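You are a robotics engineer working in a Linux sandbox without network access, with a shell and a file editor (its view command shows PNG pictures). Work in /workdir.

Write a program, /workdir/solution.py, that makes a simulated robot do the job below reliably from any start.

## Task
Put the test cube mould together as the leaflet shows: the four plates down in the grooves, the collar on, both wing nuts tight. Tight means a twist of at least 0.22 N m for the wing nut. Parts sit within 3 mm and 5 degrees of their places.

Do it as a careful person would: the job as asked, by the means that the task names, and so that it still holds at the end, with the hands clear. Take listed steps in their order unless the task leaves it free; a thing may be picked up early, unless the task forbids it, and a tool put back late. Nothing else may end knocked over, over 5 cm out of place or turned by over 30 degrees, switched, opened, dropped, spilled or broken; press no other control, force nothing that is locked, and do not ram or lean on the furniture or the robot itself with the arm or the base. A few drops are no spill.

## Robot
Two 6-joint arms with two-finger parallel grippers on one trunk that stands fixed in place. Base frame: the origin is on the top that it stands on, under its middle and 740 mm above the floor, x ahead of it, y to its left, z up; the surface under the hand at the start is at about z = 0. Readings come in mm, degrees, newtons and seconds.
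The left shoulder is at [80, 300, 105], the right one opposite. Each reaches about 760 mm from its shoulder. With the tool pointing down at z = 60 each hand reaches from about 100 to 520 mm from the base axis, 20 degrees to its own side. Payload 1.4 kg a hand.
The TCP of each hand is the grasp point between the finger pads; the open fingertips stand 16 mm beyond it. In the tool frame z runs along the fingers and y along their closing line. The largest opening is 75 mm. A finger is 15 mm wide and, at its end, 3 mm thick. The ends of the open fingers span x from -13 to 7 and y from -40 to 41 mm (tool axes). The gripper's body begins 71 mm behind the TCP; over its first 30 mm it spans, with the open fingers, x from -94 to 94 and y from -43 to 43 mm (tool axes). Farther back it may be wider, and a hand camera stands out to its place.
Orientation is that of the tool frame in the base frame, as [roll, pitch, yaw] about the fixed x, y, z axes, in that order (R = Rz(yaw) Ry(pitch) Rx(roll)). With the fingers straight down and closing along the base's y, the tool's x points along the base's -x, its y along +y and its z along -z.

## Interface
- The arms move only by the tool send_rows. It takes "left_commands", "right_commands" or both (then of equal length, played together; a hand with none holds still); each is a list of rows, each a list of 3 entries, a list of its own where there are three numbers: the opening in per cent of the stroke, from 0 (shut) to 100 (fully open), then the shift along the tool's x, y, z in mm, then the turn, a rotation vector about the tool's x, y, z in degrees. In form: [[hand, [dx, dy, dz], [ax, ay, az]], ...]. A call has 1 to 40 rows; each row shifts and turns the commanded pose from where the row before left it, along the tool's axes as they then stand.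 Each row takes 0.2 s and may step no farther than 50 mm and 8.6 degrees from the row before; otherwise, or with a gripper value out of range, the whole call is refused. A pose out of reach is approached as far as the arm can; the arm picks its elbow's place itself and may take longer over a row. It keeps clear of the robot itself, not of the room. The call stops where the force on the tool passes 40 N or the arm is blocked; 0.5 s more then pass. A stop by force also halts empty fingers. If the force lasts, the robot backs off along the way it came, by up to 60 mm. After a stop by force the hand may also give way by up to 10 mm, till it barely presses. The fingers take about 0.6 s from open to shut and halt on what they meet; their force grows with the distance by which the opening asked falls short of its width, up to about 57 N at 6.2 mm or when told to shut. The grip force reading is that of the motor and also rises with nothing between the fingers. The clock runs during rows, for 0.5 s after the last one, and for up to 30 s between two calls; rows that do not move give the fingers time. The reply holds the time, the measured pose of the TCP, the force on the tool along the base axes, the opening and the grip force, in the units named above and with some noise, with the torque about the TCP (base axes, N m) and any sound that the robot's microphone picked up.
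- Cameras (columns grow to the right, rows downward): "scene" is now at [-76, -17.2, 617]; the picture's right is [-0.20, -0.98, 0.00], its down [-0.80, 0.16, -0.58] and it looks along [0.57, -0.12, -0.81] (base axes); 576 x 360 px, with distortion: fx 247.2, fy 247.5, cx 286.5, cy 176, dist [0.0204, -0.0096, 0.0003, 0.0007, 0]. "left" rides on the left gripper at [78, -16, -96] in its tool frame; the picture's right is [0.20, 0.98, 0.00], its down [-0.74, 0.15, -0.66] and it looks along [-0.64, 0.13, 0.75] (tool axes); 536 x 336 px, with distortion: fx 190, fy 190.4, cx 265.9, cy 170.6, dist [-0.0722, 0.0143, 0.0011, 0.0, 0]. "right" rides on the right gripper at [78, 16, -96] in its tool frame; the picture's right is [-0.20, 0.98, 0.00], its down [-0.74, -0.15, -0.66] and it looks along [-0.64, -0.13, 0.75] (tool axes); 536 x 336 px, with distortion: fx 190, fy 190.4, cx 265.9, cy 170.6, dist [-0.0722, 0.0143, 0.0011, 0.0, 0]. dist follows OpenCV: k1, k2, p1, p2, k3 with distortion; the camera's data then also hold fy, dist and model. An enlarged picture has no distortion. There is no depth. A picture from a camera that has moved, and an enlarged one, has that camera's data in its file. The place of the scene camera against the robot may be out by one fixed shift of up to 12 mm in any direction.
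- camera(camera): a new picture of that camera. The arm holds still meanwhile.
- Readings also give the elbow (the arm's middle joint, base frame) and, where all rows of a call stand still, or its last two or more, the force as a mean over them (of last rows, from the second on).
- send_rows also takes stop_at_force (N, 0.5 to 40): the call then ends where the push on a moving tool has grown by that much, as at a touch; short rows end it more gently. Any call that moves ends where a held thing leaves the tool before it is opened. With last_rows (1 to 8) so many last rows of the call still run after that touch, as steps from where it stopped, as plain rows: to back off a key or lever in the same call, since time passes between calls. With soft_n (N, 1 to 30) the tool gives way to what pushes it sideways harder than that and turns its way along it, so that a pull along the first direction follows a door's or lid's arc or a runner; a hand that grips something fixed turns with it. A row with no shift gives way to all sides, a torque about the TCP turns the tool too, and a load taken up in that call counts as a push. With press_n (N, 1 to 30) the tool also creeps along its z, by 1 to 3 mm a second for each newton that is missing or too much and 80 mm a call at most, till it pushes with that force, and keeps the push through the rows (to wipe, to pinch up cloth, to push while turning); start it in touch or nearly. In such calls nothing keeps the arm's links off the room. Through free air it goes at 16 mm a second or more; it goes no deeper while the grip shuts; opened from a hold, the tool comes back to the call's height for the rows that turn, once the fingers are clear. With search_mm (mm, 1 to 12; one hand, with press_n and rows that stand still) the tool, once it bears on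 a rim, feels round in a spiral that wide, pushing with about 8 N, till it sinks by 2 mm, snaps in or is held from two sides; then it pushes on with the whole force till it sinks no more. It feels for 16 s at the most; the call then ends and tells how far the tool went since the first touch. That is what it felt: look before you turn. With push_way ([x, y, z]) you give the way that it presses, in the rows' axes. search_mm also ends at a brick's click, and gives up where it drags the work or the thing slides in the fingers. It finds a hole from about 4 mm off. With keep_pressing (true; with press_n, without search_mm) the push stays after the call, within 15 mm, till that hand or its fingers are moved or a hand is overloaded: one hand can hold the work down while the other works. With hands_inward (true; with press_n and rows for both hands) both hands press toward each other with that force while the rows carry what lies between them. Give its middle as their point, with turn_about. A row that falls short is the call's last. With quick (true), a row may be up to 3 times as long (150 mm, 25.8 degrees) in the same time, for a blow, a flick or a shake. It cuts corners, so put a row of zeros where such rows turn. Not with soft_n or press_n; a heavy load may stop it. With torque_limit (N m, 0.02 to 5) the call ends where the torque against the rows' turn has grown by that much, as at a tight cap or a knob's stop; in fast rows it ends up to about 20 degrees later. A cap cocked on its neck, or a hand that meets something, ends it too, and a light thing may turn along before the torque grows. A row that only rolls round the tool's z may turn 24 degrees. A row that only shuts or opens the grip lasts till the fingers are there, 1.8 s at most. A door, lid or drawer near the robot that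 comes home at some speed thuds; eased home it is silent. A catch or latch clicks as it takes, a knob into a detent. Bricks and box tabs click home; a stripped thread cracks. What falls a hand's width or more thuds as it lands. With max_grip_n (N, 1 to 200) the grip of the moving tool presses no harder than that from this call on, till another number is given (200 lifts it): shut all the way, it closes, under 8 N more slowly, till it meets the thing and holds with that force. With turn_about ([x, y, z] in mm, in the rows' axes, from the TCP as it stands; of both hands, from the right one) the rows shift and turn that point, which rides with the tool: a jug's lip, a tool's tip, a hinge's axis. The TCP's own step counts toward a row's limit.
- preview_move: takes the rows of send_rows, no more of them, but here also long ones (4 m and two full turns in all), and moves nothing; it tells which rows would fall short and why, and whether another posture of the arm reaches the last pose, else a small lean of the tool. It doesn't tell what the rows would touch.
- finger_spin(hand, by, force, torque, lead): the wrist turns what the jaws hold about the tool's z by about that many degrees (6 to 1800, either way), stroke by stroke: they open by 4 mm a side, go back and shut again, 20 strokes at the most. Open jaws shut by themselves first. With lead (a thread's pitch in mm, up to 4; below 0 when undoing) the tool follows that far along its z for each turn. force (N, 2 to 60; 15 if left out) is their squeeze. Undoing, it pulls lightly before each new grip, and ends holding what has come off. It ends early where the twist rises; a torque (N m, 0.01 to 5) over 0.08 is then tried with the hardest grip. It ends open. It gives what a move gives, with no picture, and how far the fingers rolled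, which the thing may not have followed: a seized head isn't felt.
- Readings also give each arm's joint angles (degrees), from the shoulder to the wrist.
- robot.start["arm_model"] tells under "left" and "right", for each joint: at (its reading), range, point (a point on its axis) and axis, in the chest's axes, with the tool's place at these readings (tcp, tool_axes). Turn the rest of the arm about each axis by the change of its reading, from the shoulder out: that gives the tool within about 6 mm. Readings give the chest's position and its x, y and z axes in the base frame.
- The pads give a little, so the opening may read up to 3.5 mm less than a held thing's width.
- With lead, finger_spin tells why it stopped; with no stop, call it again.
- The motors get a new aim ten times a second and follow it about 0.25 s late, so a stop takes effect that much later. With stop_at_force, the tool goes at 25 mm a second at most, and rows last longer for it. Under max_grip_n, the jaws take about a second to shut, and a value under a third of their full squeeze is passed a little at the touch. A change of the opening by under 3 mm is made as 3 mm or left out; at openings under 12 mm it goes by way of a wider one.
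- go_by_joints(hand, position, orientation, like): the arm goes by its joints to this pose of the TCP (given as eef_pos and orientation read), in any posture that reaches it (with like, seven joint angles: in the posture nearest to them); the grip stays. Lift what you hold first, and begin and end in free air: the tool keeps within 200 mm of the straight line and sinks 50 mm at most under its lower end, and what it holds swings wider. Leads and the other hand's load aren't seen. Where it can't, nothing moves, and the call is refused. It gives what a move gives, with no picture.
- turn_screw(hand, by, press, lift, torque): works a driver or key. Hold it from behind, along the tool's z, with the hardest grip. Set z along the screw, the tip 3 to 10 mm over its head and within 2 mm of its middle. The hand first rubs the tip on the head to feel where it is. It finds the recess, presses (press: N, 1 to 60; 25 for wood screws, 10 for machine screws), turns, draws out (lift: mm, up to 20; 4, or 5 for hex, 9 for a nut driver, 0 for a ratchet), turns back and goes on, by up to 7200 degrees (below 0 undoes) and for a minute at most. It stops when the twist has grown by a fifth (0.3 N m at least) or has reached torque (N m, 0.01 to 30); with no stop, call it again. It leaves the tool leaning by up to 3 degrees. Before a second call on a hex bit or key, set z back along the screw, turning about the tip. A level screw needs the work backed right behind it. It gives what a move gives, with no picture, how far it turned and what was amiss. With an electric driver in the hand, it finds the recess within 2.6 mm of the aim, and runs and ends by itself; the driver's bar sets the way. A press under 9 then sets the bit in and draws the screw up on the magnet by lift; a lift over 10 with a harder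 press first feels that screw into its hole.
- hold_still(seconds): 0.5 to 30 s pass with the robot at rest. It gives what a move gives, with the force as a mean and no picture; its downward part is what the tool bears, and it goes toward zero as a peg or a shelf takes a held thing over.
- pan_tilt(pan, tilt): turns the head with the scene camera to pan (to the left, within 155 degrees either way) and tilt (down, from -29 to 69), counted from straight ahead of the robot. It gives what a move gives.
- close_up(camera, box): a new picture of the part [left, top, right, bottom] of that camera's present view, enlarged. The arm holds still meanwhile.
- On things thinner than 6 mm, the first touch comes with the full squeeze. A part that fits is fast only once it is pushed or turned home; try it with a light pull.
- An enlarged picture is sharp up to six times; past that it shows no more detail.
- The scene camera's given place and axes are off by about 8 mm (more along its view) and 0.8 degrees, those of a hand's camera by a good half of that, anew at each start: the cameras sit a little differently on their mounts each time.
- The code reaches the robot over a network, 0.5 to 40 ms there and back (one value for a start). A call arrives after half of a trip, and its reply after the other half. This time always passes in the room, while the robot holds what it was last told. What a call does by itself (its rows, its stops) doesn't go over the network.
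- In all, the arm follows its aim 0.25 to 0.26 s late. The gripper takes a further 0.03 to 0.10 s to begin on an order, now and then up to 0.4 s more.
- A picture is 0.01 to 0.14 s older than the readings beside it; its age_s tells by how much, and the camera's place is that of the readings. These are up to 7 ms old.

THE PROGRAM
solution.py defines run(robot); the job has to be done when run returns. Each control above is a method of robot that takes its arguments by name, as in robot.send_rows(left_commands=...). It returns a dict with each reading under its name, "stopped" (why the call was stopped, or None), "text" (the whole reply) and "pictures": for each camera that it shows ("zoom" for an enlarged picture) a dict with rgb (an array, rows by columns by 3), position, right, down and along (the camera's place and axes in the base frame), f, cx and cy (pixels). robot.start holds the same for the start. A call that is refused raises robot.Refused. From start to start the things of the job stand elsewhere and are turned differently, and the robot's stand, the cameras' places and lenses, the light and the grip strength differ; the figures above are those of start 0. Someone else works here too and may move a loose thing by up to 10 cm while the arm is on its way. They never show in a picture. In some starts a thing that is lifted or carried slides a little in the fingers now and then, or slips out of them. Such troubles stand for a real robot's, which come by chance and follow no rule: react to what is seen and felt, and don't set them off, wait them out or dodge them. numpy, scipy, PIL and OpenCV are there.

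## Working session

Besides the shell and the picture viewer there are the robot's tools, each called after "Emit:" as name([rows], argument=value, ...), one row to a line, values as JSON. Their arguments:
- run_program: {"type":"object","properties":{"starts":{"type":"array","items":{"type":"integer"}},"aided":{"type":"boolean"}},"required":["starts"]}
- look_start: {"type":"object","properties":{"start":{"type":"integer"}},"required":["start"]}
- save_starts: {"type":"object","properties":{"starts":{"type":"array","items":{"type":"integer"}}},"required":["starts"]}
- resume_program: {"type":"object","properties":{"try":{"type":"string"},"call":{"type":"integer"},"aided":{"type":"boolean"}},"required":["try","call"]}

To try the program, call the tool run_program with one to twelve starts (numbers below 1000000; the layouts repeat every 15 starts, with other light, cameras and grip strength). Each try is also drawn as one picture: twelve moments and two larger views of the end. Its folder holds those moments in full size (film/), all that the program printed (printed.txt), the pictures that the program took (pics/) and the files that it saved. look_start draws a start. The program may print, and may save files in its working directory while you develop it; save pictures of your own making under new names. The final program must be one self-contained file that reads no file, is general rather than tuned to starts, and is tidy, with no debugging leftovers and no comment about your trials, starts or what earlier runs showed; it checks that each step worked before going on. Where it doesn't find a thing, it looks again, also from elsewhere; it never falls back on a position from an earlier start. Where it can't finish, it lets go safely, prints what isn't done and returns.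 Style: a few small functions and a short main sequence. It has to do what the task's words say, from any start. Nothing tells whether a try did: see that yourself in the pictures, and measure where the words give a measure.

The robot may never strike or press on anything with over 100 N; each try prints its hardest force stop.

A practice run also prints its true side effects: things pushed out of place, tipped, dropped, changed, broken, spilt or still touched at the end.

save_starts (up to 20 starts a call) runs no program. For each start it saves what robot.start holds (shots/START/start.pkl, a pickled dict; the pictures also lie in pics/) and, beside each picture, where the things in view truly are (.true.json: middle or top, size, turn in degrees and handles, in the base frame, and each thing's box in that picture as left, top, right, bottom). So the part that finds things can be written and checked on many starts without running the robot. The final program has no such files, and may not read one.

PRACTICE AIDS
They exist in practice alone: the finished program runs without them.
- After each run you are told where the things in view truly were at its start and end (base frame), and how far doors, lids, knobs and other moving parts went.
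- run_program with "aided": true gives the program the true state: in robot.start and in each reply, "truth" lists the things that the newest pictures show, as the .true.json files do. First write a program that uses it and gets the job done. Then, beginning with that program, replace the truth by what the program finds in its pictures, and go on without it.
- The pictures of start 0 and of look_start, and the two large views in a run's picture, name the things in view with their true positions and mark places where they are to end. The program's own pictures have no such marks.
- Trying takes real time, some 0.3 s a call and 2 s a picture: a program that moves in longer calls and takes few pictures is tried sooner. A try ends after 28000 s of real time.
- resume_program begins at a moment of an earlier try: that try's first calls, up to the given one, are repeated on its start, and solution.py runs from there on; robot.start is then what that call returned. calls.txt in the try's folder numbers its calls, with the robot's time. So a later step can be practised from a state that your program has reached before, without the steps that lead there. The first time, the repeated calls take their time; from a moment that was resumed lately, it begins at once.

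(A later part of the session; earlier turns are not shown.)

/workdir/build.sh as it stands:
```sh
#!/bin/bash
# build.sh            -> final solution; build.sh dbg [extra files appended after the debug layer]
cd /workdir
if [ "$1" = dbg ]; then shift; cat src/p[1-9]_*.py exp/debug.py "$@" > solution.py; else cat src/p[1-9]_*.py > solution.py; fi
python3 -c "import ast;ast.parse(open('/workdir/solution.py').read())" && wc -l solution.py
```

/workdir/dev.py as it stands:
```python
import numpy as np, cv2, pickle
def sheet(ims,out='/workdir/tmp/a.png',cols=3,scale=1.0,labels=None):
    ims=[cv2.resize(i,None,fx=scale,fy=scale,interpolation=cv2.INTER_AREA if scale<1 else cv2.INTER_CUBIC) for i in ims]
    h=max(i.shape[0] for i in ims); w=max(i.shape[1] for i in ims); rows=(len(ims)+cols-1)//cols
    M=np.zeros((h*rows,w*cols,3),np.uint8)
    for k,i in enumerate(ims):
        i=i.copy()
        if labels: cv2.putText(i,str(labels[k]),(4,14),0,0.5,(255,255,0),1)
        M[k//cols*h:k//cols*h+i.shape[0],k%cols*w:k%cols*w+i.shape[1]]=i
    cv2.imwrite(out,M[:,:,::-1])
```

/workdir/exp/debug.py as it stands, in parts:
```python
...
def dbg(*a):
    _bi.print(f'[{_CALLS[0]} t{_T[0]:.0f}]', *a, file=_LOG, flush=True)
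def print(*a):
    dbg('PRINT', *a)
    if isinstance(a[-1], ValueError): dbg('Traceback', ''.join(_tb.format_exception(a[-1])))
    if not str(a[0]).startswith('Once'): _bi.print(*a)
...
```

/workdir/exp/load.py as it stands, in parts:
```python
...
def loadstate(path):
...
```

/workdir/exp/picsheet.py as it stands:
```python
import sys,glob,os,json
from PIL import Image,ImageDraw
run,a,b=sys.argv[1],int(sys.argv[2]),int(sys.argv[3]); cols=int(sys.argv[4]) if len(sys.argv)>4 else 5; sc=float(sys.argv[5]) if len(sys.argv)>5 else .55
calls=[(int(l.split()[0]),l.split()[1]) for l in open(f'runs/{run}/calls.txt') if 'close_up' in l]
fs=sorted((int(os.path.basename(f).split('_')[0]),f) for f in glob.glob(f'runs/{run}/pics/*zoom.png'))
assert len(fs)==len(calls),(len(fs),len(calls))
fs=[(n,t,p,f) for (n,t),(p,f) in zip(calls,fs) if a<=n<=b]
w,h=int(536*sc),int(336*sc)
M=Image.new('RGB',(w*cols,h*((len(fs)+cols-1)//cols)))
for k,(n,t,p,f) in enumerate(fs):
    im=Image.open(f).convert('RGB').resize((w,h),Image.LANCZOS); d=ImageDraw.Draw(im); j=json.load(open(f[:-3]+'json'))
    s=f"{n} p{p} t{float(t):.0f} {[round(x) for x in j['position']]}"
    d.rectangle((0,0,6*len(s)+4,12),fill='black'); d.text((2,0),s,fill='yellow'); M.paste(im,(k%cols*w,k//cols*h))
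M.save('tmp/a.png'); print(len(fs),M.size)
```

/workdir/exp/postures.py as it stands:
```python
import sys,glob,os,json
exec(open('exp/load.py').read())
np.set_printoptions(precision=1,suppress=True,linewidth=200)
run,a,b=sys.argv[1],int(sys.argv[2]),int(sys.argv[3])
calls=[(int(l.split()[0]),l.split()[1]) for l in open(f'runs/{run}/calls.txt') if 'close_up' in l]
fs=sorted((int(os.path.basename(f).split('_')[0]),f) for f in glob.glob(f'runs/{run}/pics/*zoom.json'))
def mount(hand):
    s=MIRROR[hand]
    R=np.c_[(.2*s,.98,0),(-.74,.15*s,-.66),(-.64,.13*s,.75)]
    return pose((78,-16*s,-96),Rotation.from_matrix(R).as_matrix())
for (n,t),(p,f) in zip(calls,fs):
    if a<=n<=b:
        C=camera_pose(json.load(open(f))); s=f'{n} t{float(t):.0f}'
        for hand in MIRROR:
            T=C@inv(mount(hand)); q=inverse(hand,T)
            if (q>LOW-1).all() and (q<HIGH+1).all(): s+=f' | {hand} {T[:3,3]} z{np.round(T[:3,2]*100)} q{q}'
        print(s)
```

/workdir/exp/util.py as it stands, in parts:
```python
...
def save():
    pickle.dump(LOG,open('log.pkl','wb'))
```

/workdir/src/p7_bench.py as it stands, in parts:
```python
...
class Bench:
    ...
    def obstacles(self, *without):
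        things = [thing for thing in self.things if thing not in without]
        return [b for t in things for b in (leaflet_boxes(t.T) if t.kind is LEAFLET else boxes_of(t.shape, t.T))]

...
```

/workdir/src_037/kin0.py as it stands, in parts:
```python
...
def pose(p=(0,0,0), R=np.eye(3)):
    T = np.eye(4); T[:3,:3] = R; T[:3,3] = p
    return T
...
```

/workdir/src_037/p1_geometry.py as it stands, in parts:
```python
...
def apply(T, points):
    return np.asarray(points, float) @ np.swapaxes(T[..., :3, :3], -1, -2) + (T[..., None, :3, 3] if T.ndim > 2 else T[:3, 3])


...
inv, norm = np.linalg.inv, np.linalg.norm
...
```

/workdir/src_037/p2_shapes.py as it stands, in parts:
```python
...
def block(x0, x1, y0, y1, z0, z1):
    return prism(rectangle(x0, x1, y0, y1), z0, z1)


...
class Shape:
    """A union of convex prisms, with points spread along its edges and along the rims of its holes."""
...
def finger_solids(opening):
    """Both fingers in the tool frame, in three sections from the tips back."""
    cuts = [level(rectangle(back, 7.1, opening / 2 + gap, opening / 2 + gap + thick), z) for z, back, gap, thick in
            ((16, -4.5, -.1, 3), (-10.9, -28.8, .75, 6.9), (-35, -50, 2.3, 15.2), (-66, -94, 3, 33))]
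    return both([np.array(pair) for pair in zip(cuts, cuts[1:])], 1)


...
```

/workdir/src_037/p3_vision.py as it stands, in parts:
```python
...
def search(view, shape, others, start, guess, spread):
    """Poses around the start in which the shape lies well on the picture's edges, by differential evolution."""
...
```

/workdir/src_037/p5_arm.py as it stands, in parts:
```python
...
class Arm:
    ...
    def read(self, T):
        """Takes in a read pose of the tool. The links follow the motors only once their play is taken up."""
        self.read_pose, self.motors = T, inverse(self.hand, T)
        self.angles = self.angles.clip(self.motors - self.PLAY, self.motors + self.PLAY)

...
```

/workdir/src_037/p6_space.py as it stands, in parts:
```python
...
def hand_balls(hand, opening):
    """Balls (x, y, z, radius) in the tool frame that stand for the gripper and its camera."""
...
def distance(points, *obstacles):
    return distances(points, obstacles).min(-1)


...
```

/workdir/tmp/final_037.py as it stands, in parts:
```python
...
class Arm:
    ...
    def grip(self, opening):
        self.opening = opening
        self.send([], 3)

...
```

Emit:
run_program(starts=[120,129])

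```text
start 120: the program ran to its end; ended at 1900 s after 793 calls; force stops 0; side effects: none; picture: runs/038_start120/film.png
truly, at the start (base frame, mm): mould base middle [312.0, 25.0, 44.0], turned 99.0 degrees; grooved side middle [115.0, 43.0, 25.0], turned -85.0 degrees; grooved side middle [363.0, 349.0, 25.0], turned 5.0 degrees; cross plate middle [235.0, -224.0, 29.0], turned -90.0 degrees; cross plate middle [235.0, -268.0, 29.0], turned -90.0 degrees; cross plate middle [235.0, -312.0, 29.0], turned -90.0 degrees; cross plate middle [235.0, -356.0, 29.0], turned -90.0 degrees; filling collar middle [456.0, -260.0, 10.0], turned 87.0 degrees; wing nut middle [122.0, 212.0, 8.0], turned -79.0 degrees; wing nut middle [501.0, 101.0, 8.0], turned -107.0 degrees; leaflet middle [673.0, 77.0, 133.0], turned -87.0 degrees
truly, at the end (base frame, mm): mould base middle [312.0, 25.0, 44.0], turned 99.0 degrees; grooved side middle [283.0, 20.0, 33.0], turned 99.0 degrees; grooved side middle [341.0, 29.0, 33.0], turned -81.0 degrees; cross plate middle [299.0, 108.0, 33.0], turned -81.0 degrees; cross plate middle [308.0, 52.0, 33.0], turned -81.0 degrees; cross plate middle [325.0, -58.0, 33.0], turned -81.0 degrees; cross plate middle [316.0, -3.0, 33.0], turned -81.0 degrees; filling collar middle [313.0, 24.0, 68.0], turned 99.0 degrees; wing nut middle [331.0, -94.0, 90.0], turned 154.0 degrees; wing nut middle [293.0, 143.0, 90.0], turned -42.0 degrees; leaflet middle [673.0, 77.0, 133.0], turned -87.0 degrees
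RuntimeError: time cap

start 129: the program ran to its end; ended at 1900 s after 861 calls; force stops 0; side effects: none; picture: runs/038_start129/film.png
truly, at the start (base frame, mm): mould base middle [268.0, -175.0, 44.0], turned 13.0 degrees; grooved side middle [333.0, 182.0, 25.0], turned -70.0 degrees; grooved side middle [218.0, 154.0, 25.0], turned -94.0 degrees; cross plate middle [235.0, -324.0, 29.0], turned -90.0 degrees; cross plate middle [235.0, -368.0, 29.0], turned -90.0 degrees; filling collar middle [446.0, -395.0, 10.0], turned 16.0 degrees; wing nut middle [231.0, -46.0, 8.0], turned 67.0 degrees; wing nut middle [90.0, 74.0, 8.0], turned 163.0 degrees; leaflet middle [667.0, -65.0, 133.0], turned -91.0 degrees
truly, at the end (base frame, mm): mould base middle [267.0, -178.0, 44.0], turned 14.0 degrees; grooved side middle [260.0, -149.0, 33.0], turned 14.0 degrees; grooved side middle [275.0, -207.0, 33.0], turned -166.0 degrees; cross plate middle [349.0, -157.0, 33.0], turned -166.0 degrees; cross plate middle [240.0, -185.0, 33.0], turned -166.0 degrees; cross plate middle [295.0, -171.0, 33.0], turned 14.0 degrees; cross plate middle [186.0, -199.0, 33.0], turned 14.0 degrees; filling collar middle [268.0, -179.0, 68.0], turned 14.0 degrees; wing nut middle [151.0, -208.0, 90.0], turned -36.0 degrees; wing nut middle [384.0, -148.0, 90.0], turned -26.0 degrees; leaflet middle [667.0, -65.0, 133.0], turned -91.0 degrees
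RuntimeError: time cap
```

```bash
cd /workdir
cat show.sh over.sh; ls runs/038_start129/states | tr '\n' ' '; grep -n "PLAN\|PRINT\|STOPPED\|text:\|^.*cal " runs/038_start129/dbg.txt | cut -c1-220 | tail -40; sed -n 1,40p exp/feasn.py
```

```text
#!/bin/bash
# show.sh RUN FROMCALL TOCALL [grep -v pattern]
awk -v a=$2 -v b=$3 '{n=substr($1,2)+0} /^\[/ && n>=a && n<=b' /workdir/runs/$1/dbg.txt | grep -Ev " cand |\] thing |${4:-zzzz}" | sed -E 's/ sig=\[[^]]*\]//; s/ [0-9.]+s$//; s/  +/ /g; s/\[ /[/g; s/ \]/]/g' | cut -c1-170
#!/bin/bash
# over.sh RUNPREFIX : troubles and homes per start
for d in /workdir/runs/$1_start*; do echo "== $(basename $d) $(grep real $d/dbg.txt | tail -1)"; grep -E "PRINT|HOME|Traceback" $d/dbg.txt | sed -E 's/ t[0-9]+\]/]/; s/PRINT Once more: //; s/HOME /+/' | cut -c1-70 | tr '\n' ' '; echo; done
0047_side2.pkl 0060_side2.pkl 0077_side1.pkl 0077_side2.pkl 0093_side1.pkl 0106_side1.pkl 0122_side1.pkl 0139_plate4.pkl 0139_side1.pkl 0150_plate4.pkl 0168_plate3.pkl 0168_plate4.pkl 0179_plate3.pkl 0196_plate2.pkl 0196_plate3.pkl 0207_plate2.pkl 0223_plate1.pkl 0223_plate2.pkl 0236_plate1.pkl 0256_collar1.pkl 0256_plate1.pkl 0274_collar1.pkl 0288_collar1.pkl 0288_nut2.pkl 0306_nut2.pkl 0325_nut2.pkl 0341_nut2.pkl 0353_nut2.pkl 0366_nut2.pkl 0380_nut2.pkl 0394_nut2.pkl 0408_nut2.pkl 0423_nut2.pkl 0436_nut2.pkl 0449_nut2.pkl 0463_nut2.pkl 0474_nut2.pkl 0488_nut1.pkl 0503_nut1.pkl 0514_nut1R.pkl 0527_nut1.pkl 0546_nut1.pkl 0561_nut1.pkl 0577_nut1.pkl 0592_nut1.pkl 0596_nut1.pkl 0608_nut1.pkl 0620_nut1.pkl 0633_nut1.pkl 0646_nut1.pkl 0657_nut1.pkl 0668_nut1.pkl 0680_nut1.pkl 0693_nut1.pkl 0705_nut1.pkl 0717_nut1.pkl 0728_nut1.pkl 0739_nut1.pkl 0752_nut1.pkl 0762_nut1.pkl 0773_nut1.pkl 0784_nut1.pkl 0795_nut1.pkl 0805_nut1.pkl 0815_nut1.pkl 0826_nut1.pkl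 0836_tighten0.pkl 0848_tighten0.pkl 50:[47 t113] PLAN 0.5 pick right side(208.1,152.0,0.1|0.3,0.1,87.1) g1 0.3s
69:[60 t144] PLAN 1.3 insert right  (0.0,-29.5,8.0|0.0,0.0,0.0) 0.3s
97:[77 t199] PLAN 8.0 pick left side(323.5,181.4,-0.0|0.2,0.0,111.4) g6 2.2s
118:[93 t238] PLAN 8.0 set_down left (329.2,48.3,0.0|0.0,0.0,137.9) 2.0s
138:[106 t261] PLAN 0.0 pick right side(329.4,48.8,-0.0|0.2,0.1,138.0) g6 0.1s
160:[122 t297] PLAN 1.3 insert right  (0.0,29.5,8.0|0.0,0.0,180.0) 0.1s
190:[139 t342] PLAN 0.1 pick right plate(237.9,-409.6,4.1|0.3,0.0,1.6) g0 3.7s
206:[150 t364] PLAN 1.6 insert right  (28.0,0.0,8.0|0.0,0.0,90.0) 3.5s
240:[168 t420] PLAN 0.8 pick right plate(236.6,-365.6,4.4|0.3,0.0,1.6) g0 2.1s
256:[179 t443] PLAN 1.4 insert right  (-28.0,0.0,8.0|0.0,0.0,-90.0) 1.8s
289:[196 t498] PLAN 1.2 pick right plate(239.1,-453.6,3.9|0.3,0.0,1.6) g1 0.9s
304:[207 t521] PLAN 2.0 insert right  (-84.0,0.0,8.0|0.0,0.0,90.0) 0.8s
337:[223 t567] PLAN 3.1 pick right plate(235.4,-321.6,4.6|0.3,0.0,1.6) g2 0.2s
355:[236 t593] PLAN 2.8 insert right  (84.0,0.0,8.0|0.0,0.0,-90.0) 0.2s
391:[256 t644] PLAN 0.7 pick right collar(447.0,-387.2,-0.5|0.0,0.2,17.3) g0 0.1s
415:[274 t673] PLAN 3.2 insert right  (0.0,0.0,58.0|0.0,0.0,0.0) 0.1s
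441:[288 t714] PLAN 2.7 pick left nut(78.8,59.5,8.3|90.5,2.6,165.7) g25 1.2s
463:[306 t756] PLAN 1.3 insert left  (120.0,0.0,85.5|0.0,0.0,-45.0) 1.2s
671:[488 t1161] PLAN 12.8 pick right nut(214.8,-44.1,7.6|88.9,0.5,69.1) g17 5.5s
691:[503 t1191] PLAN 28.2 set_down right (223.0,-26.6,8.0|90.0,0.0,-116.5) 5.6s
716:[527 t1238] PLAN 7.6 pick left nut(224.2,-29.1,7.6|-90.0,-0.1,63.3) g42 0.3s
739:[546 t1290] PLAN 1.3 insert left  (-120.0,0.0,85.5|0.0,0.0,105.0) 0.2s
768:[559 t1322]    text: send_rows left hand out of reach, approached as far as the arm can: row 1 (row 1: the arm can't take that pose from this posture; short by 0.0 mm and 4.0 degrees)
1163:[862 t1900] cal left [-1.3  1.3 -1.4  5.   0.   0.2  0.3 -0.1  0.2  0.4 -0.4 -1.2  0.1  0.2  0.1 -0.   0.1  0.1] gap [1.1 1.3 3.3 6.1 6.6 5.1]
1164:[862 t1900] cal right [ 0.5  0.3 -1.4  2.  -1.3 -2.2 -0.1 -0.   0.2  0.   0.5 -4.5 -0.   0.  -0.1 -0.1 -0.   0.6] gap [1.5 2.3 2.2 3.3 2.6 4.3]
exec(open('exp/feas.py').read().split("if __name__")[0])
for s in sys.argv[1:]:
    t0=time.time(); b=loadstate(f'{s}/states/*_nut2.pkl')
    print(s,' '.join(simulate(b,[(FITTINGS[3],list(FITTINGS[3].seats))])),f'{time.time()-t0:.0f}s',flush=True)
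```

```bash
cd /workdir && cat src/p2_shapes.py; grep -h "text:\|STOPPED" runs/03[2468]_*/dbg.txt | sed 's/^\[[0-9]* t[0-9]*\] *//' | sed 's/[-0-9.]\+/N/g' | cut -c1-260 | sort | uniq -c | sort -rn | head -30
```

```text
# ---------------------------------------------------------------- shapes

def arc(x, y, r, start=0, end=345, count=24):
    a = np.radians(np.linspace(start, end, count))
    return np.c_[x + r * np.cos(a), y + r * np.sin(a)]


def level(outline, z):
    return np.c_[outline, np.full(len(outline), float(z))]


def prism(outline, bottom, top, top_outline=None):
    return np.array([level(outline, bottom), level(outline if top_outline is None else top_outline, top)])


def rectangle(x0, x1, y0, y1):
    return np.array([(x0, y0), (x1, y0), (x1, y1), (x0, y1)], float)


def block(x0, x1, y0, y1, z0, z1):
    return prism(rectangle(x0, x1, y0, y1), z0, z1)


def both(solids, axis=0):
    """The solids and their mirror images."""
    return solids + [s * np.where(np.arange(3) == axis, -1, 1) for s in solids]


class Shape:
    """A union of convex prisms, with points spread along its edges and along the rims of its holes."""

    def __init__(self, solids, rims=(), spacing=2.):
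        self.solids, self.rims = list(solids), list(rims)
        planes, edges = [], []
        for lo, hi in solids:
            lo2, hi2, middle = np.roll(lo, -1, 0), np.roll(hi, -1, 0), (lo + hi).mean(0) / 2
            at = np.r_[(lo + lo2 + hi + hi2) / 4, [lo.mean(0), hi.mean(0)]]
            n = unit(np.r_[np.cross(hi2 - lo, hi - lo2), [np.cross(lo, lo2).sum(0), np.cross(hi, hi2).sum(0)]])
            n *= np.sign(((at - middle) * n).sum(1))[:, None]
            planes.append(np.c_[n, -(n * at).sum(1)])
            walls = n[:-2]
            edges += [(lo, lo2, walls, n[-2]), (hi, hi2, walls, n[-1]), (lo, hi, walls, np.roll(walls, 1, 0))]
        for rim in rims:
            up = unit(np.cross(rim, np.roll(rim, -1, 0)).sum(0))
            edges.append((rim, np.roll(rim, -1, 0), up, up))
        self.first = np.cumsum([0] + [len(p) for p in planes[:-1]])
        self.planes = np.concatenate(planes).astype(np.float32)
        a, b, n1, n2 = np.concatenate([np.broadcast_arrays(*e) for e in edges], 1)
        counts = np.ceil(norm(b - a, axis=1) / spacing).astype(int)
        a, b, n1, n2 = (np.repeat(v, counts, 0) for v in (a, b, n1, n2))
        P = a + (b - a) * np.concatenate([(np.arange(c) + .5) / c for c in counts])[:, None]
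        sharp = ((n1 * n2).sum(1) < .75) | (n1 == n2).all(1)
        flush = self.contains(P + .2 * (n1 - n2)) != self.contains(P + .2 * (n2 - n1))
        real = ~(sharp & flush) & ~self.contains(P + .2 * (n1 + n2))
        self.points, self.tangents = P[real], ((b - a) / np.repeat(counts, counts)[:, None])[real]
        self.normals, self.sharp = np.array([n1[real], n2[real]]), sharp[real]
        self.edge = np.repeat(np.arange(len(counts)), counts)[real]
        self.corners = np.concatenate([s.reshape(-1, 3) for s in solids])
        self.middle = (self.corners.min(0) + self.corners.max(0)) / 2

    def sample(self, count):
        return self.points[::len(self.points) // count + 1]

    @cached_property
    def skin(self):
        """Points spread over its faces, and the faces' normals."""
        points = np.random.default_rng(0).uniform(self.corners.min(0) - 1, self.corners.max(0) + 1, (5000, 3))
        heights = self.heights(points)
        off = np.maximum.reduceat(heights, self.first, 1).min(1)
        k = np.flatnonzero((off > 0) & (off < 1))[:150]
        normals = self.planes[np.argmax(heights[k] == off[k, None], 1), :3]
        return points[k] - normals * off[k, None], normals

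    def lowest(self, T):
        return apply(T, self.corners)[..., 2].min(-1)

    def heights(self, points):
        return np.float32(points) @ self.planes[:, :3].T + self.planes[:, 3]

    def contains(self, points):
        return (np.maximum.reduceat(self.heights(points), self.first, 1) < 0).any(1)

    def hides(self, points, eye, margin=-.05):
        """Which of the points the shape, grown by margin, hides from the eye (all in its own frame)."""
        near, far = self.heights(points) - margin, self.heights(eye) - margin
        cross = near / (near - far + 1e-9)
        enter, leave = np.where(near > 0, np.where(far > 0, 2, cross), 0), np.where(far > 0, cross, 1)
        return (np.maximum.reduceat(enter, self.first, 1) < np.minimum.reduceat(leave, self.first, 1)).any(1)

    def visible(self, eye):
        """The indices of the edge points that show from the eye."""
        a, b = ((eye - self.points) * self.normals).sum(2) > 0
        k = np.flatnonzero((self.sharp & (a | b)) | (a != b))
        return k[~self.hides(self.points[k], eye)]


def joined(placed):
    """One shape out of (shape, pose) pairs."""
    return Shape([apply(T, s) for shape, T in placed for s in shape.solids],
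                 [apply(T, r) for shape, T in placed for r in shape.rims])


FLOOR, WALL_TOP, COLLAR_TOP, STUD_TOP, PIN_TOP = 8, 58, 78, 87, 25
STUD_X, PIN_X, PIN_Y, GROOVES = 120, 103, 29.5, (-84, -28, 28, 84)


def base_shape():
    corners = ((1, 1), (-1, 1), (-1, -1), (1, -1))
    outline = np.concatenate([arc(129 * a, 47.2 * b, 8.6, 90 * k, 90 * k + 90, 5) for k, (a, b) in enumerate(corners)])
    pins = both([prism(arc(PIN_X, PIN_Y, 2.9), FLOOR, PIN_TOP - .4, arc(PIN_X, PIN_Y, 1.8))], 1)
    return Shape([prism(outline, 1.8, FLOOR)] + both(pins + [prism(arc(STUD_X, 0, 3.8), FLOOR, STUD_TOP)]))


def side_shape():
    """Stands along x with its grooves toward +y."""
    ends = [-94] + [x + d for x in GROOVES for d in (-3.3, 3.3)] + [94]
    lands = [block(a, b, 1.5, 4.5, .4, 49.8) for a, b in zip(ends[::2], ends[1::2])]
    eye = prism(np.r_[[(93.7, -9.5)], arc(PIN_X, 0, 9.5, -90, 90, 9), [(93.7, 9.5)]], .4, 8)
    return Shape([block(-94, 94, -4.5, 1.5, .4, 49.8)] + lands + both([eye]),
                 [level(arc(x, 0, 3.55), 8) for x in (-PIN_X, PIN_X)], 1.5)


def collar_shape():
    ear = prism(np.r_[[(94, -20.3)], arc(STUD_X, 0, 12.9, -68, 68, 9), [(94, 20.3)]], 12.8, 19.7)
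    return Shape(both([block(-94, 94, 25, 33.8, .8, 19.7)], 1) + both([block(81.3, 94, -25, 25, .8, 19.7), ear]),
                 [level(arc(x, 0, 4.35), 19.7) for x in (-STUD_X, STUD_X)])


def nut_shape():
    """Stands on its hub with the wings along x."""
    wing = [(6.7, 1.7), (14.1, 4.7), (19.5, 13.5), (19.5, 20.6), (16, 23.7), (10.9, 22.6), (6.7, 11.5)]
    return Shape([prism(arc(0, 0, 8), 0, 10.7, arc(0, 0, 7.5))] + both([prism(wing, -1.3, 1.3)[..., [0, 2, 1]]]),
                 [level(arc(0, 0, 5.2), 10.7), level(arc(0, 0, 5.2), 0)[::-1]], .8)


def finger_solids(opening):
    """Both fingers in the tool frame, in three sections from the tips back."""
    cuts = [level(rectangle(back, 7.1, opening / 2 + gap, opening / 2 + gap + thick), z) for z, back, gap, thick in
            ((16, -4.5, -.1, 3), (-10.9, -28.8, .75, 6.9), (-35, -50, 2.3, 15.2), (-66, -94, 3, 33))]
    return both([np.array(pair) for pair in zip(cuts, cuts[1:])], 1)


@lru_cache(None)
def hand_shape(opening):
    return Shape(finger_solids(opening) + [block(-94, 6, -50, 50, -100, -62)], spacing=99)


PLATE_SHAPE = Shape([block(-27.4, 27.4, -2.9, 2.9, 5, 49.9),
                     prism(rectangle(-26.8, 26.8, -2.3, 2.3), .1, 5, rectangle(-27.4, 27.4, -2.9, 2.9))], spacing=1)
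POSTS = Shape(base_shape().solids[1:], spacing=99)
RACK_SLOTS = [shift(x, 0, 4) @ turn(z=90) for x in (-66, -22, 22, 66)]
RACK_BODY = Shape([block(-85, 85, -22, 22, 0, 3.8)] + both([block(85, 106.5, -11.5, 11.5, 0, 1)] + [
    block(x, x + 7, -22, 22, 3.8, 17.6) for x in (10.4, 26.6, 54.4, 70.6)]))
LEAFLET_SHAPE = Shape([prism([(-96, 0), (-95, 0), (55, 264), (54, 265)], -210, 210)[..., [2, 0, 1]]], spacing=8)
UPPER_ARM = Shape([block(-40, 40, -45, 45, -60, 290)], spacing=99)
FOREARM = Shape([block(-30, 290, -45, 45, -30, 100)], spacing=99)
TRUNK = Shape([prism(arc(0, 0, 55), 0, 70), prism(arc(0, 0, 28), 60, 640, arc(-130, 0, 28))]
              + both([block(20, 100, 195, 405, 0, 5), prism(arc(60, 300, 48), 0, 140)], 1), spacing=99)


    689 text: send_rows stops so far: N, the hardest at N N
     87 STOPPED send_rows stopped in row N (left hand): the torque grew by the amount asked; the commanded pose is now the measured one
     63 STOPPED send_rows stopped in row N (right hand): the torque grew by the amount asked; the commanded pose is now the measured one
     13 STOPPED send_rows stopped in row N (left hand): the held thing left the tool; the commanded pose is now the measured one
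     12 text: send_rows right hand out of reach, approached as far as the arm can: row N (row N: the arm would meet the other arm; short by N mm and N degrees)
      7 STOPPED send_rows stopped in row N (right hand): the held thing left the tool; the commanded pose is now the measured one
      4 text: send_rows left hand out of reach, approached as far as the arm can: row N (row N: the arm would meet the robot's body; short by N mm and N degrees)
      3 text: send_rows heard: thud
      3 STOPPED send_rows stopped in row N (left hand): the force on the tool passed its limit at N N (the readings are from after the stop); the commanded pose is now the measured one
      2 text: send_rows left hand out of reach, approached as far as the arm can: row N (row N: the arm can't take that pose from this posture; short by N mm and N degrees)
      2 STOPPED send_rows stopped in row N (left hand): the force on the tool changed by as much as was asked; the commanded pose now lies on the row's line, as far along as the tool got
      1 text: send_rows right hand out of reach, approached as far as the arm can: row N (row N: the arm would meet the robot's body; short by N mm and N degrees)
      1 text: send_rows right hand out of reach, approached as far as the arm can: row N (row N: joint N at its end (N is at the shoulder); short by N mm and N degrees)
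```

```bash
cd /workdir && ./build.sh && ./show.sh 038_start129 540 600 'fit#|notch' | cut -c1-210
```

```text
2198 solution.py
[540 t1283] line left miss [-0.1 -1. 0.2 -0.1 0.2 -0.3] F=[-0.8 0.4 1.4] w=51.8 
[540 t1283] settle left (201.7,-22.8,24.9|180.0,37.8,153.4) miss [-0.1 -1. 0.2 -0.1 0.2 -0.3]
[541 t1284] line left miss [-0.7 0.8 0. 0.3 0.2 -0.2] F=[0.9 1.1 2.] w=51.8 
[542 t1285] line left miss [-0.5 0.9 0.5 0.3 0.2 -0.2] F=[0. 1.3 6.8] w=51.5 
[543 t1286] line left miss [-0.5 1. 1.7 0.4 -0.1 -0.2] F=[-1.5 4.6 9.1] w=51.5 
[543 t1286] TOUCH aim -0.5 at 1.2
[544 t1288] grip left 0 -> 37.5 force 52.2
[546 t1290] held moved [-0.4 -0.1 0.1 -5. -0.8 2.9] w 37.5
[546 t1290] PLAN 1.3 insert left (-120.0,0.0,85.5|0.0,0.0,105.0)
[548 t1303] swing left n=2 to [66.3 42.4 64.8 58. 39.2 107.8] miss [-0.1 -0.4 0.5 -0.9 0.3 -0.1]
[550 t1305] swing left n=1 to [61.2 43.6 68.1 59.8 38.2 99.8] miss [0. -0.3 0.6 0.2 0.3 0.5]
[552 t1305] held moved [-0. -0. -0.1 -0. -0.6 0.8] w 37.5
[553 t1308] line left miss [0.1 -0.4 0.7 0.1 -0.3 -0.1] F=[-0.8 0.4 2.4] w=37.5 
[553 t1308] settle left (154.0,-196.3,115.3|-179.6,-53.4,-144.9) miss [0.1 -0.4 0.7 0.1 -0.3 -0.1]
[554 t1308] held moved [0. 0. 0.1 -0.4 0.7 -0.2] w 37.5
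[554 t1308] SIGHT [-0.1 0.2 7.9 0.5 -0.8 -0.9] ekf [0. 0.2 6.9 0.5 -0.3 -0.3]
[555 t1310] line left miss [-0. -1.4 3.8 -0.7 0.3 -0.2] F=[1.1 1.2 3.4] w=37.5 
[556 t1311] line left miss [-0.1 -1.3 3.3 -0.7 0.3 -0.2] F=[3.8 -3. 8.3] w=37.5 
[556 t1311] settle left (153.6,-196.1,111.0|-178.1,-52.8,-145.2) miss [-0.1 -1.3 3.3 -0.7 0.3 -0.2]
[557 t1319] WORK nut to -6 False z=[6.8 5.9] first=[-1.2 0.9 6.8 0.6 0.4 -0.2] last=[-1.2 0.4 5.9 0.3 2.3 -0.3]
[558 t1319] held moved [-0. 0. 0. -0.1 -0.1 -0.2] w 37.5
[558 t1319] SIGHT [-0.7 -1. 6.4 0.5 3.1 -0.] ekf [-0.8 0.6 4.4 0.3 2.5 0.4]
[558 t1319] DEPTH [-0.6 0.7 0.4 0.5 3.1 -0.]
[558 t1319] RELEASE left (145.8,-202.4,86.1|0.5,0.2,119.2) base(261.7,-173.6,-0.2|-0.3,0.4,14.2)
[559 t1322] text: send_rows left hand out of reach, approached as far as the arm can: row 1 (row 1: the arm can't take that pose from this posture; short by 0.0 mm and 4.
[559 t1322] grip left 52 -> 51.5 force 0.1
[562 t1326] grip left 34 -> 33.5 force 0.3
[565 t1338] swing left n=3 to [85.4 18.9 93.1 20.6 108.8 17.1] miss [-0. -0. 0.6 -0.5 0.1 -0.3]
[567 t1338] NUT -120 gap 7.50 off [-0.1 -0.3 1. 0.6 -0.2 -6.4] 
[568 t1340] line left miss [0.6 -0.2 -1.4 -0.1 0.3 -0.1] F=[-0.5 -6. 0.6] w=33.5 
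[569 t1341] line left miss [0.3 -1.9 4. -0.4 -0.3 0.1] F=[0.2 -1.9 -1.2] w=33.5 
[570 t1342] line left miss [-0.3 2.6 -3.6 0.5 0.3 -0.2] F=[-0.4 -5.3 0.7] w=33.5 
[570 t1342] settle left (143.0,-194.7,126.3|-179.3,50.1,114.0) miss [-0.3 2.6 -3.6 0.5 0.3 -0.2]
[571 t1344] line left {'stop_at_force': 22} miss [-0.6 -0.4 4.7 -0.1 -0.3 0.] F=[0.9 0.4 1.5] w=33.5 
[572 t1345] line left miss [-0.7 -0.2 2.3 -0.2 -0.3 0.] F=[0. -1. 1.6] w=33.5 
[573 t1346] line left miss [0.3 -2.1 3.1 -0.4 0. -0.1] F=[-0.1 1.8 1.] w=33.5 
[573 t1346] settle left (142.8,-194.8,104.3|-179.3,50.1,114.0) miss [0.3 -2.1 3.1 -0.4 0. -0.1]
[574 t1348] grip left 0 -> 14.6 force 51.8
[575 t1351] SCREW left (146.0,-202.4,86.4|0.5,0.1,113.4) want 82.5 step 7.5 -> 82.3 False twist [0.01, -0.05, 0.07] -> [0.07, -0.06, 0.09] dz -2.1 w 14.6 F=[-7.4 5.4 -1.2
[576 t1352] grip left 34 -> 33.8 force 0.1
[579 t1371] swing left n=2 to [-35. -15. 85. 80. 57. 103.] miss [0.1 0.1 -0.2 0. 0.3 -0.]
[580 t1372] grip right 34 -> 33.8 force 0.0
[582 t1382] swing right n=1 to [44.1 -21.1 119.9 81.7 90. 12.9] miss [0.3 -0. -0.1 0.1 -0.5 0.6]
[584 t1382] NUT -120 gap 7.21 off [0.1 0.4 0.6 0.3 -0.1 0.4] 
[585 t1384] line right miss [1.2 -0.1 1. -0.1 -0. 0.] F=[-0.6 0.7 0.6] w=33.8 
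[586 t1385] line right miss [1.3 0.2 -1.3 0.2 -0.3 0.1] F=[0.7 -0.2 1.4] w=33.8 
[587 t1386] line right miss [-1.3 -0.2 -1.3 -0.5 0.4 0.3] F=[-1. -1.5 -1.8] w=33.8 
[587 t1386] settle right (147.0,-201.3,129.2|180.0,-0.5,-148.5) miss [-1.3 -0.2 -1.3 -0.5 0.4 0.3]
[588 t1388] line right {'stop_at_force': 22} miss [0.4 0.1 -0.6 -0.1 0. -0.2] F=[0.7 2.2 1.4] w=33.8 
[588 t1388] settle right (147.0,-201.2,107.2|180.0,-0.5,-148.5) miss [0.4 0.1 -0.6 -0.1 0. -0.2]
[589 t1389] grip right 0 -> 14.6 force 52.0
[590 t1393] SCREW right (145.6,-202.1,86.2|0.0,0.5,31.5) want 105.0 step 7.5 -> 104.2 False twist [-0.06, 0.02, 0.0] -> [0.01, -0.14, 0.08] dz -1.1 w 14.9 F=[1.4 -0.7 7.]
[591 t1395] grip right 34 -> 33.8 force 0.0
[593 t1398] grip right 57 -> 56.7 force 0.0
[594 t1405] swing right n=2 to [36.4 -10.4 114.4 88.8 85.7 18.7] miss [-0.1 -0.3 0.3 -0.1 -0.4 0.]
[596 t1405] NUT -120 gap 6.85 off [-0.4 -0.3 1.1 -0. -0.3 1.] 
[597 t1407] grip right 57 -> 56.7 force 0.1
[598 t1409] swing right n=1 to [40.9 -21.6 118.4 83.7 89.8 22.6] miss [0.5 0.3 -0.2 -0.2 -0. 0.5]
[600 t1409] NUT -120 gap 6.85 off [-0.4 0.3 0.2 0.2 -0.4 0.] 
```

```bash
cd /workdir && grep -l "passed its limit\|can't take that pose" runs/03[2468]_*/dbg.txt; grep -B6 -A3 "passed its limit\|can't take that pose" runs/03[246]_*/dbg.txt | grep -v "fit#" | sed 's/runs.//; s/.dbg.txt//' | cut -c1-230; cat exp/feas.py
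```

```text
runs/032_start55/dbg.txt
runs/034_start77/dbg.txt
runs/036_start86/dbg.txt
runs/038_start129/dbg.txt
032_start55-[906 t2237] held moved [ 0.  -0.   0.  -0.   0.1  0.1] w 37.8
032_start55-[906 t2237] SIGHT [ 1.3  0.7  7.6 -0.1 -0.3 -0. ] ekf [ 0.7  0.2  6.8 -0.1 -0.4 -0.1]
032_start55-[907 t2240]   line left  miss [ 0.1  0.1  1.1 -0.2  0.3  0.3] F=[-0.8 -0.7  2. ] w=37.8 
032_start55-[908 t2241]   line left  miss [ 0.3  0.1  0.1  0.1 -0.9 -0.6] F=[-1.1  0.2  3.4] w=37.8 
032_start55-[908 t2241] settle left (375.7,167.4,104.0|-160.4,84.2,126.8) miss [ 0.3  0.1  0.1  0.1 -0.9 -0.6]
032_start55:[909 t2243] STOPPED send_rows stopped in row 10 (left hand): the force on the tool passed its limit at 40 N (the readings are from after the stop); the commanded pose is now the measured one
032_start55-[909 t2243]    text: send_rows stops so far: 1, the hardest at 40 N
032_start55-[909 t2243] TROUBLE the nut slipped out of the fingers
032_start55-[909 t2243] PRINT Once more: the nut slipped out of the fingers
--
034_start77-[322 t782]   line left  miss [-1.1  0.2 -1.1  0.1  0.5 -0. ] F=[-0.8  0.3  1.9] w=51.9 
034_start77-[323 t783]   line left  miss [-1.3  0.2  0.   0.   0.6 -0. ] F=[-2.3  0.9  7.8] w=51.9 
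034_start77-[324 t784]   line left  miss [-2.2  0.6 -0.6  0.1  0.6 -0.1] F=[-6.5  2.8 17. ] w=51.9 
034_start77-[325 t786]   line left  miss [-2.5  0.5  0.3  0.   0.6 -0.2] F=[-8.4  5.5 22.2] w=51.9 
034_start77-[326 t787]   line left  miss [-2.6  0.5  1.2  0.1  0.8 -0.2] F=[-16.1   9.6  30.1] w=51.5 
034_start77-[326 t787] TOUCH aim -3.5 at -2.3
034_start77:[327 t787] STOPPED send_rows stopped in row 1 (left hand): the force on the tool passed its limit at 44 N (the readings are from after the stop); the commanded pose is now the measured one
034_start77-[327 t787]    text: send_rows stops so far: 1, the hardest at 44 N
034_start77-[327 t787] grip left 0 -> 41.7 force 0.1
034_start77-[328 t788]    text: send_rows stops so far: 1, the hardest at 44 N
--
034_start77-[354 t853]    text: send_rows stops so far: 1, the hardest at 44 N
034_start77-[354 t853]   line left  miss [-1.1  0.  -0.1 -0.   0.4  0.1] F=[-5.6  2.9 10.8] w=51.5 
034_start77-[355 t854]    text: send_rows stops so far: 1, the hardest at 44 N
034_start77-[355 t854]   line left  miss [-1.6 -0.   0.2 -0.2  0.5  0.1] F=[-5.6  3.4 13.3] w=51.5 
034_start77-[356 t856]    text: send_rows stops so far: 1, the hardest at 44 N
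034_start77-[356 t856]   line left  miss [-1.9  0.4  0.4 -0.1  0.7  0.2] F=[-11.7   7.7  17.1] w=51.5 
034_start77:[357 t857] STOPPED send_rows stopped in row 3 (left hand): the force on the tool passed its limit at 45 N (the readings are from after the stop); the commanded pose is now the measured one
034_start77-[357 t857]    text: send_rows stops so far: 2, the hardest at 45 N
034_start77:[357 t857]   line left  miss [-2.   0.5  1.9 -0.1  0.7  0.2] F=[-6.8  5.5  8.7] w=51.5 stopped in row 3 (left hand): the force on the tool passed its limit at 45 N (the readings are from after the stop); the commanded 
034_start77-[357 t857] TOUCH aim -3.5 at -1.5
034_start77-[358 t858]    text: send_rows stops so far: 2, the hardest at 45 N
034_start77-[358 t858] grip left 0 -> 37.8 force 57.9
--
036_start86-[322 t799] held moved [ 4.5  0.4  0.9 -2.4 -0.3  4.2] w 37.6
036_start86-[322 t799] SIGHT [-0.1  1.8 -1.8 -1.2 -0.8 -2. ] ekf [-2.7 -0.9 -2.  -1.3  0.3 -3.2]
036_start86-[322 t799] DEPTH [-0.5  0.4 -0.2 -1.2 -0.8 -2. ]
036_start86-[322 t799] RELEASE  left (257.1,65.3,86.5|-0.6,-0.0,-93.1) base(376.0,58.9,-0.3|-0.0,0.6,-3.1)
036_start86:[323 t802]    text: send_rows left hand out of reach, approached as far as the arm can: row 1 (row 1: the arm can't take that pose from this posture; short by 0.0 mm and 5.0 degrees)
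036_start86-[323 t802] grip left 52 -> 51.6 force 0.0
036_start86-[326 t806] grip left 34 -> 33.5 force 0.0
exec(open('exp/load.py').read())
def upgrade(b):
    b.__dict__.setdefault('built',[('metal',POSTS,np.eye(4))])
    for t in b.all(RACK): t.shape=RACK_BODY
    return b
def simulate(b,todo=None):
    "ideal execution of the planner's moves"
    out=[]
    for fitting,seats in todo or [(f,list(f.seats)) for f in FITTINGS]:
        for step in range(24):
            if not seats: break
            cost,move,*a=next_move(b,fitting,seats)
            if move is pick:
                arm,t,g=a; t.tries[arm,g]+=1; b.drop(t); arm.held,arm.grasp,arm.hold=t,g,inv(g.T)
                tl=t.level@g.T
                out.append(f'{t.kind.name}:{arm.hand[0]}g{t.kind.grasps.index(g)}({(np.r_[WING_LEANS,WING_LEANS,LEANS,LEANS][t.kind.grasps.index(g)] if t.kind is NUT else 0):.0f})/{np.degrees(np.arccos(-tl[2,2].clip(-1,1))):.0f}°[{cost:.0f}]')
            elif move is insert:
                arm,_,place=a; t=arm.held; arm.held=None; k=int(np.argmin([norm(s[:3,3]-place[:3,3]) for s in seats]))
                if fitting.kind is NUT: t.place=seats.pop(k); t.T=b.mould.T@place; b.things.append(t)
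                else: b.build_in(t,seats.pop(k))
                out.append(f'in[{cost:.0f}]')
            elif move is set_down:
                arm,T=a; t=arm.held; arm.held=None; t.T=settled(t,T); b.things.append(t); out.append(f'DOWN{np.degrees(np.arccos(T[2,2].clip(-1,1))):.0f}')
            elif move is hand_over:
                arm,T,g=a; o=b.other(arm); o.held,o.grasp,o.hold=arm.held,g,inv(g.T); arm.held=None; out.append(f'HANDOVER{fmt(T)}')
            elif move is shove:
                t,onward=a
                try: arm,start,mv=best_shove(b,t,onward)
                except Trouble: return out+['FAIL no shove']
                out.append(f'SHOVE {t.kind.name} {arm.hand[0]} {mv[:2].round()} tilt {np.degrees(np.arccos(-start[2,2])):.0f}')
                t.T=pose(.7*mv)@t.T
            else: return out+['FAIL '+move.__name__]
    return out
if __name__=='__main__' and len(sys.argv)>1:
  for s in sys.argv[1:]:
    t0=time.time(); b=upgrade(loadstate(f'025_start{s}/states/*_side2.pkl' if '/' not in s else s))
    print(s,' '.join(simulate(b)),f'{time.time()-t0:.0f}s',flush=True)
```

```bash
cd /workdir && cat exp/res.py | head -60; cat exp/layouts.py | head -50; python3 - <<'EOF'
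exec(open('exp/load.py').read())
import re
B=[]
for f in sorted(glob.glob('runs/03[68]_*/states/*.pkl'))[::3]:
    try: b=loadstate(f[5:])
    except Exception as e: print(e); break
    for a in b.arms: B.append(np.abs(a.bias))
B=np.array(B); print(len(B)); print(np.percentile(B,[50,90,99,100],axis=0))
F=[]
for f in glob.glob('runs/03[468]_*/dbg.txt'):
    L=open(f).read().split('\n')
    for a,b in zip(L,L[1:]):
        if '] settle' in b and ' line ' in a:
            m=re.search(r'F=\[([^\]]*)\]',a); v=np.array(m.group(1).split(),float); F.append((norm(v),f,a[:150]))
F.sort(reverse=True); print(len(F),np.percentile([x[0] for x in F],[50,90,99,99.9]))
for x in F[:12]: print(round(x[0]),x[1][5:-8],x[2])
EOF
```

```text
# resume cases, keyed on the robot's time: state file, kind lost, its place before, where it fell
CASES = {293: ('025_start5/states/0100_side1.pkl', 'side', (442, 669), (274, 288)),
         420: ('025_start11/states/0156_plate4.pkl', 'plate', (238, -120), (400, 0)),
         }
def _prepare(robot, bench):
    for a in bench.arms:
        a.take(robot.start); a.aim, a.in_step = a.read_pose, False; a.opening = a.width
    _, name, was, fell = _case(robot)
    if name:
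        t = min((t for t in bench.things if t.kind.name == name), key=lambda t: norm(t.middle[:2] - was))
        t.T = shift(*(fell - t.middle[:2])) @ t.T; bench.lose(t); t.tries[None, None] = 0
def _case(robot): return CASES[min(CASES, key=lambda t: abs(t - robot.start['time']))]
RESUME = lambda robot: '/workdir/runs/' + _case(robot)[0]
import json,glob,os
def truth(s):
    th={}
    for k in (s%15,s%15+15,s%15+30,s%15+45):
      for c in ('scene','left','right'):
        f=f'/workdir/shots/{k}/pics/000_{c}.true.json'
        if os.path.exists(f):
          for t in json.load(open(f))['things']: th[(t['name'],tuple(t['centre']))]=t
    return list(th.values())
626
[[0.14 0.23 0.33 0.29 0.18 0.19]
 [0.52 0.63 1.01 0.82 0.73 0.64]
 [0.97 1.16 1.72 1.48 1.14 1.26]
 [1.46 1.83 3.93 2.7  2.06 1.74]]
3083 [ 3.02  6.88  9.61 12.31]
28 036_start106 [309 t790]   line left  miss [-4.7  0.8  2.   0.   0.9  0.6] F=[-0.1  7.1 27.3] w=5.6 
14 038_start120 [163 t382]   line right  miss [ 0.6 -1.8  4.3 -0.1 -0.4  0. ] F=[-2.1  0.4 14.1] w=5.5 
13 036_start82 [85 t192]   line left  miss [ 1.2 -0.5  1.4 -0.2 -0.3 -0.1] F=[-5.6  7.9 -8.3] w=8.8 
12 036_start82 [82 t188]   line left  miss [-1.   1.6 -4.5  0.4  0.4 -0.1] F=[ 7.4 -8.9 -4.3] w=8.8 
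12 036_start82 [115 t279]   line left  miss [-0.2 -0.3 -0.1 -0.1 -0.1  0. ] F=[ 8.2 -7.1 -4.9] w=8.8 
12 036_start82 [117 t282]   line left  miss [-0.1  0.2 -0.2  0.   0.2  0.1] F=[ 7.4 -7.9 -4.2] w=8.8 
11 036_start81 [60 t146]   line left  miss [-0.7  0.5 -0.6  0.1  0.2 -0.1] F=[ 5.5 -9.1 -4.3] w=8.7 
11 034_start71 [58 t109]   line left  miss [-0.8  1.  -0.4  0.2  0.1  0.1] F=[ 6.9 -7.5 -4.8] w=8.8 
11 034_start79 [330 t795]   line left  miss [ 0.2  0.   1.3 -0.3 -0.8  0.3] F=[ -0.6 -10.2   3. ] w=37.8 
11 034_start88 [60 t101]   line left  miss [ 0.7  0.3 -0.2  0.   0.1 -0.3] F=[-2.4  6.3 -8.1] w=8.8 
11 036_start81 [63 t150]   line left  miss [-0.2 -0.2 -2.3 -0.2 -0.  -0.2] F=[ 5.7 -7.3 -5. ] w=8.7 
10 034_start85 [259 t658]   line right  miss [-0.3  0.8  4.   0.4  0.  -0.2] F=[-1.3 -9.3 -4.6] w=5.6 
```

```bash
cd /workdir && python3 - <<'EOF'
exec(open('exp/load.py').read())
b=loadstate('038_start129/states/0546_nut1.pkl'); arm=b.arms[0]
T=pose((153.6,-196.1,111.0-3.5),Rotation.from_euler('xyz',(-178.1,-52.8,-145.2),degrees=True).as_matrix())
obs=b.obstacles()
for o in (38,52):
    hb=hand_balls('left',o); d=distance(np.float32(apply(T,hb[:,:3])),*obs)-hb[:,3]; k=d.argsort()[:3]; print('balls',o,d[k],hb[k])
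    S=Shape(finger_solids(o)+[block(-94,6,-43,43,-101,-71)],spacing=2); d=distance(np.float32(apply(T,S.points)),*obs); k=d.argsort()[:3]; print('solid',d[k],S.points[k], apply(inv(b.mould.T)@T,S.points[k]))
EOF
python3 - <<'EOF'
from PIL import Image
a=Image.open('/workdir/runs/037_start120/pics/345_zoom.png').convert('RGB'); b=Image.open('/workdir/runs/037_start120/pics/366_zoom.png').convert('RGB'); c=Image.open('/workdir/runs/037_start120/pics/207_zoom.png').convert('RGB'); d=Image.open('/workdir/runs/037_start120/pics/189_zoom.png').convert('RGB')
M=Image.new('RGB',(1608,1008))
for k,i in enumerate((d,c,a,b)): M.paste(i.resize((804,504),Image.LANCZOS),(k%2*804,k//2*504))
M.save('/workdir/tmp/a.png')
EOF
```

```text
balls 38 [ 4.29  9.39 13.01] [[-83.  -33.  -58.   11. ]
 [-66.  -22.  -98.   28. ]
 [-25.4  23.3 -12.    3.6]]
solid [-1.36 -1.33 -1.29] [[-94. -16. -71.]
 [-94. -18. -71.]
 [-94. -20. -71.]] [[ 0.16 31.85 76.34]
 [ 0.91 29.99 76.37]
 [ 1.66 28.14 76.41]]
balls 52 [ 9.39 10.78 14.26] [[-66.  -22.  -98.   28. ]
 [-83.  -40.  -58.   11. ]
 [-25.4 -30.3 -12.    3.6]]
solid [-1.36 -1.33 -1.29] [[-94. -16. -71.]
 [-94. -18. -71.]
 [-94. -20. -71.]] [[ 0.16 31.85 76.34]
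 [ 0.91 29.99 76.37]
 [ 1.66 28.14 76.41]]
```

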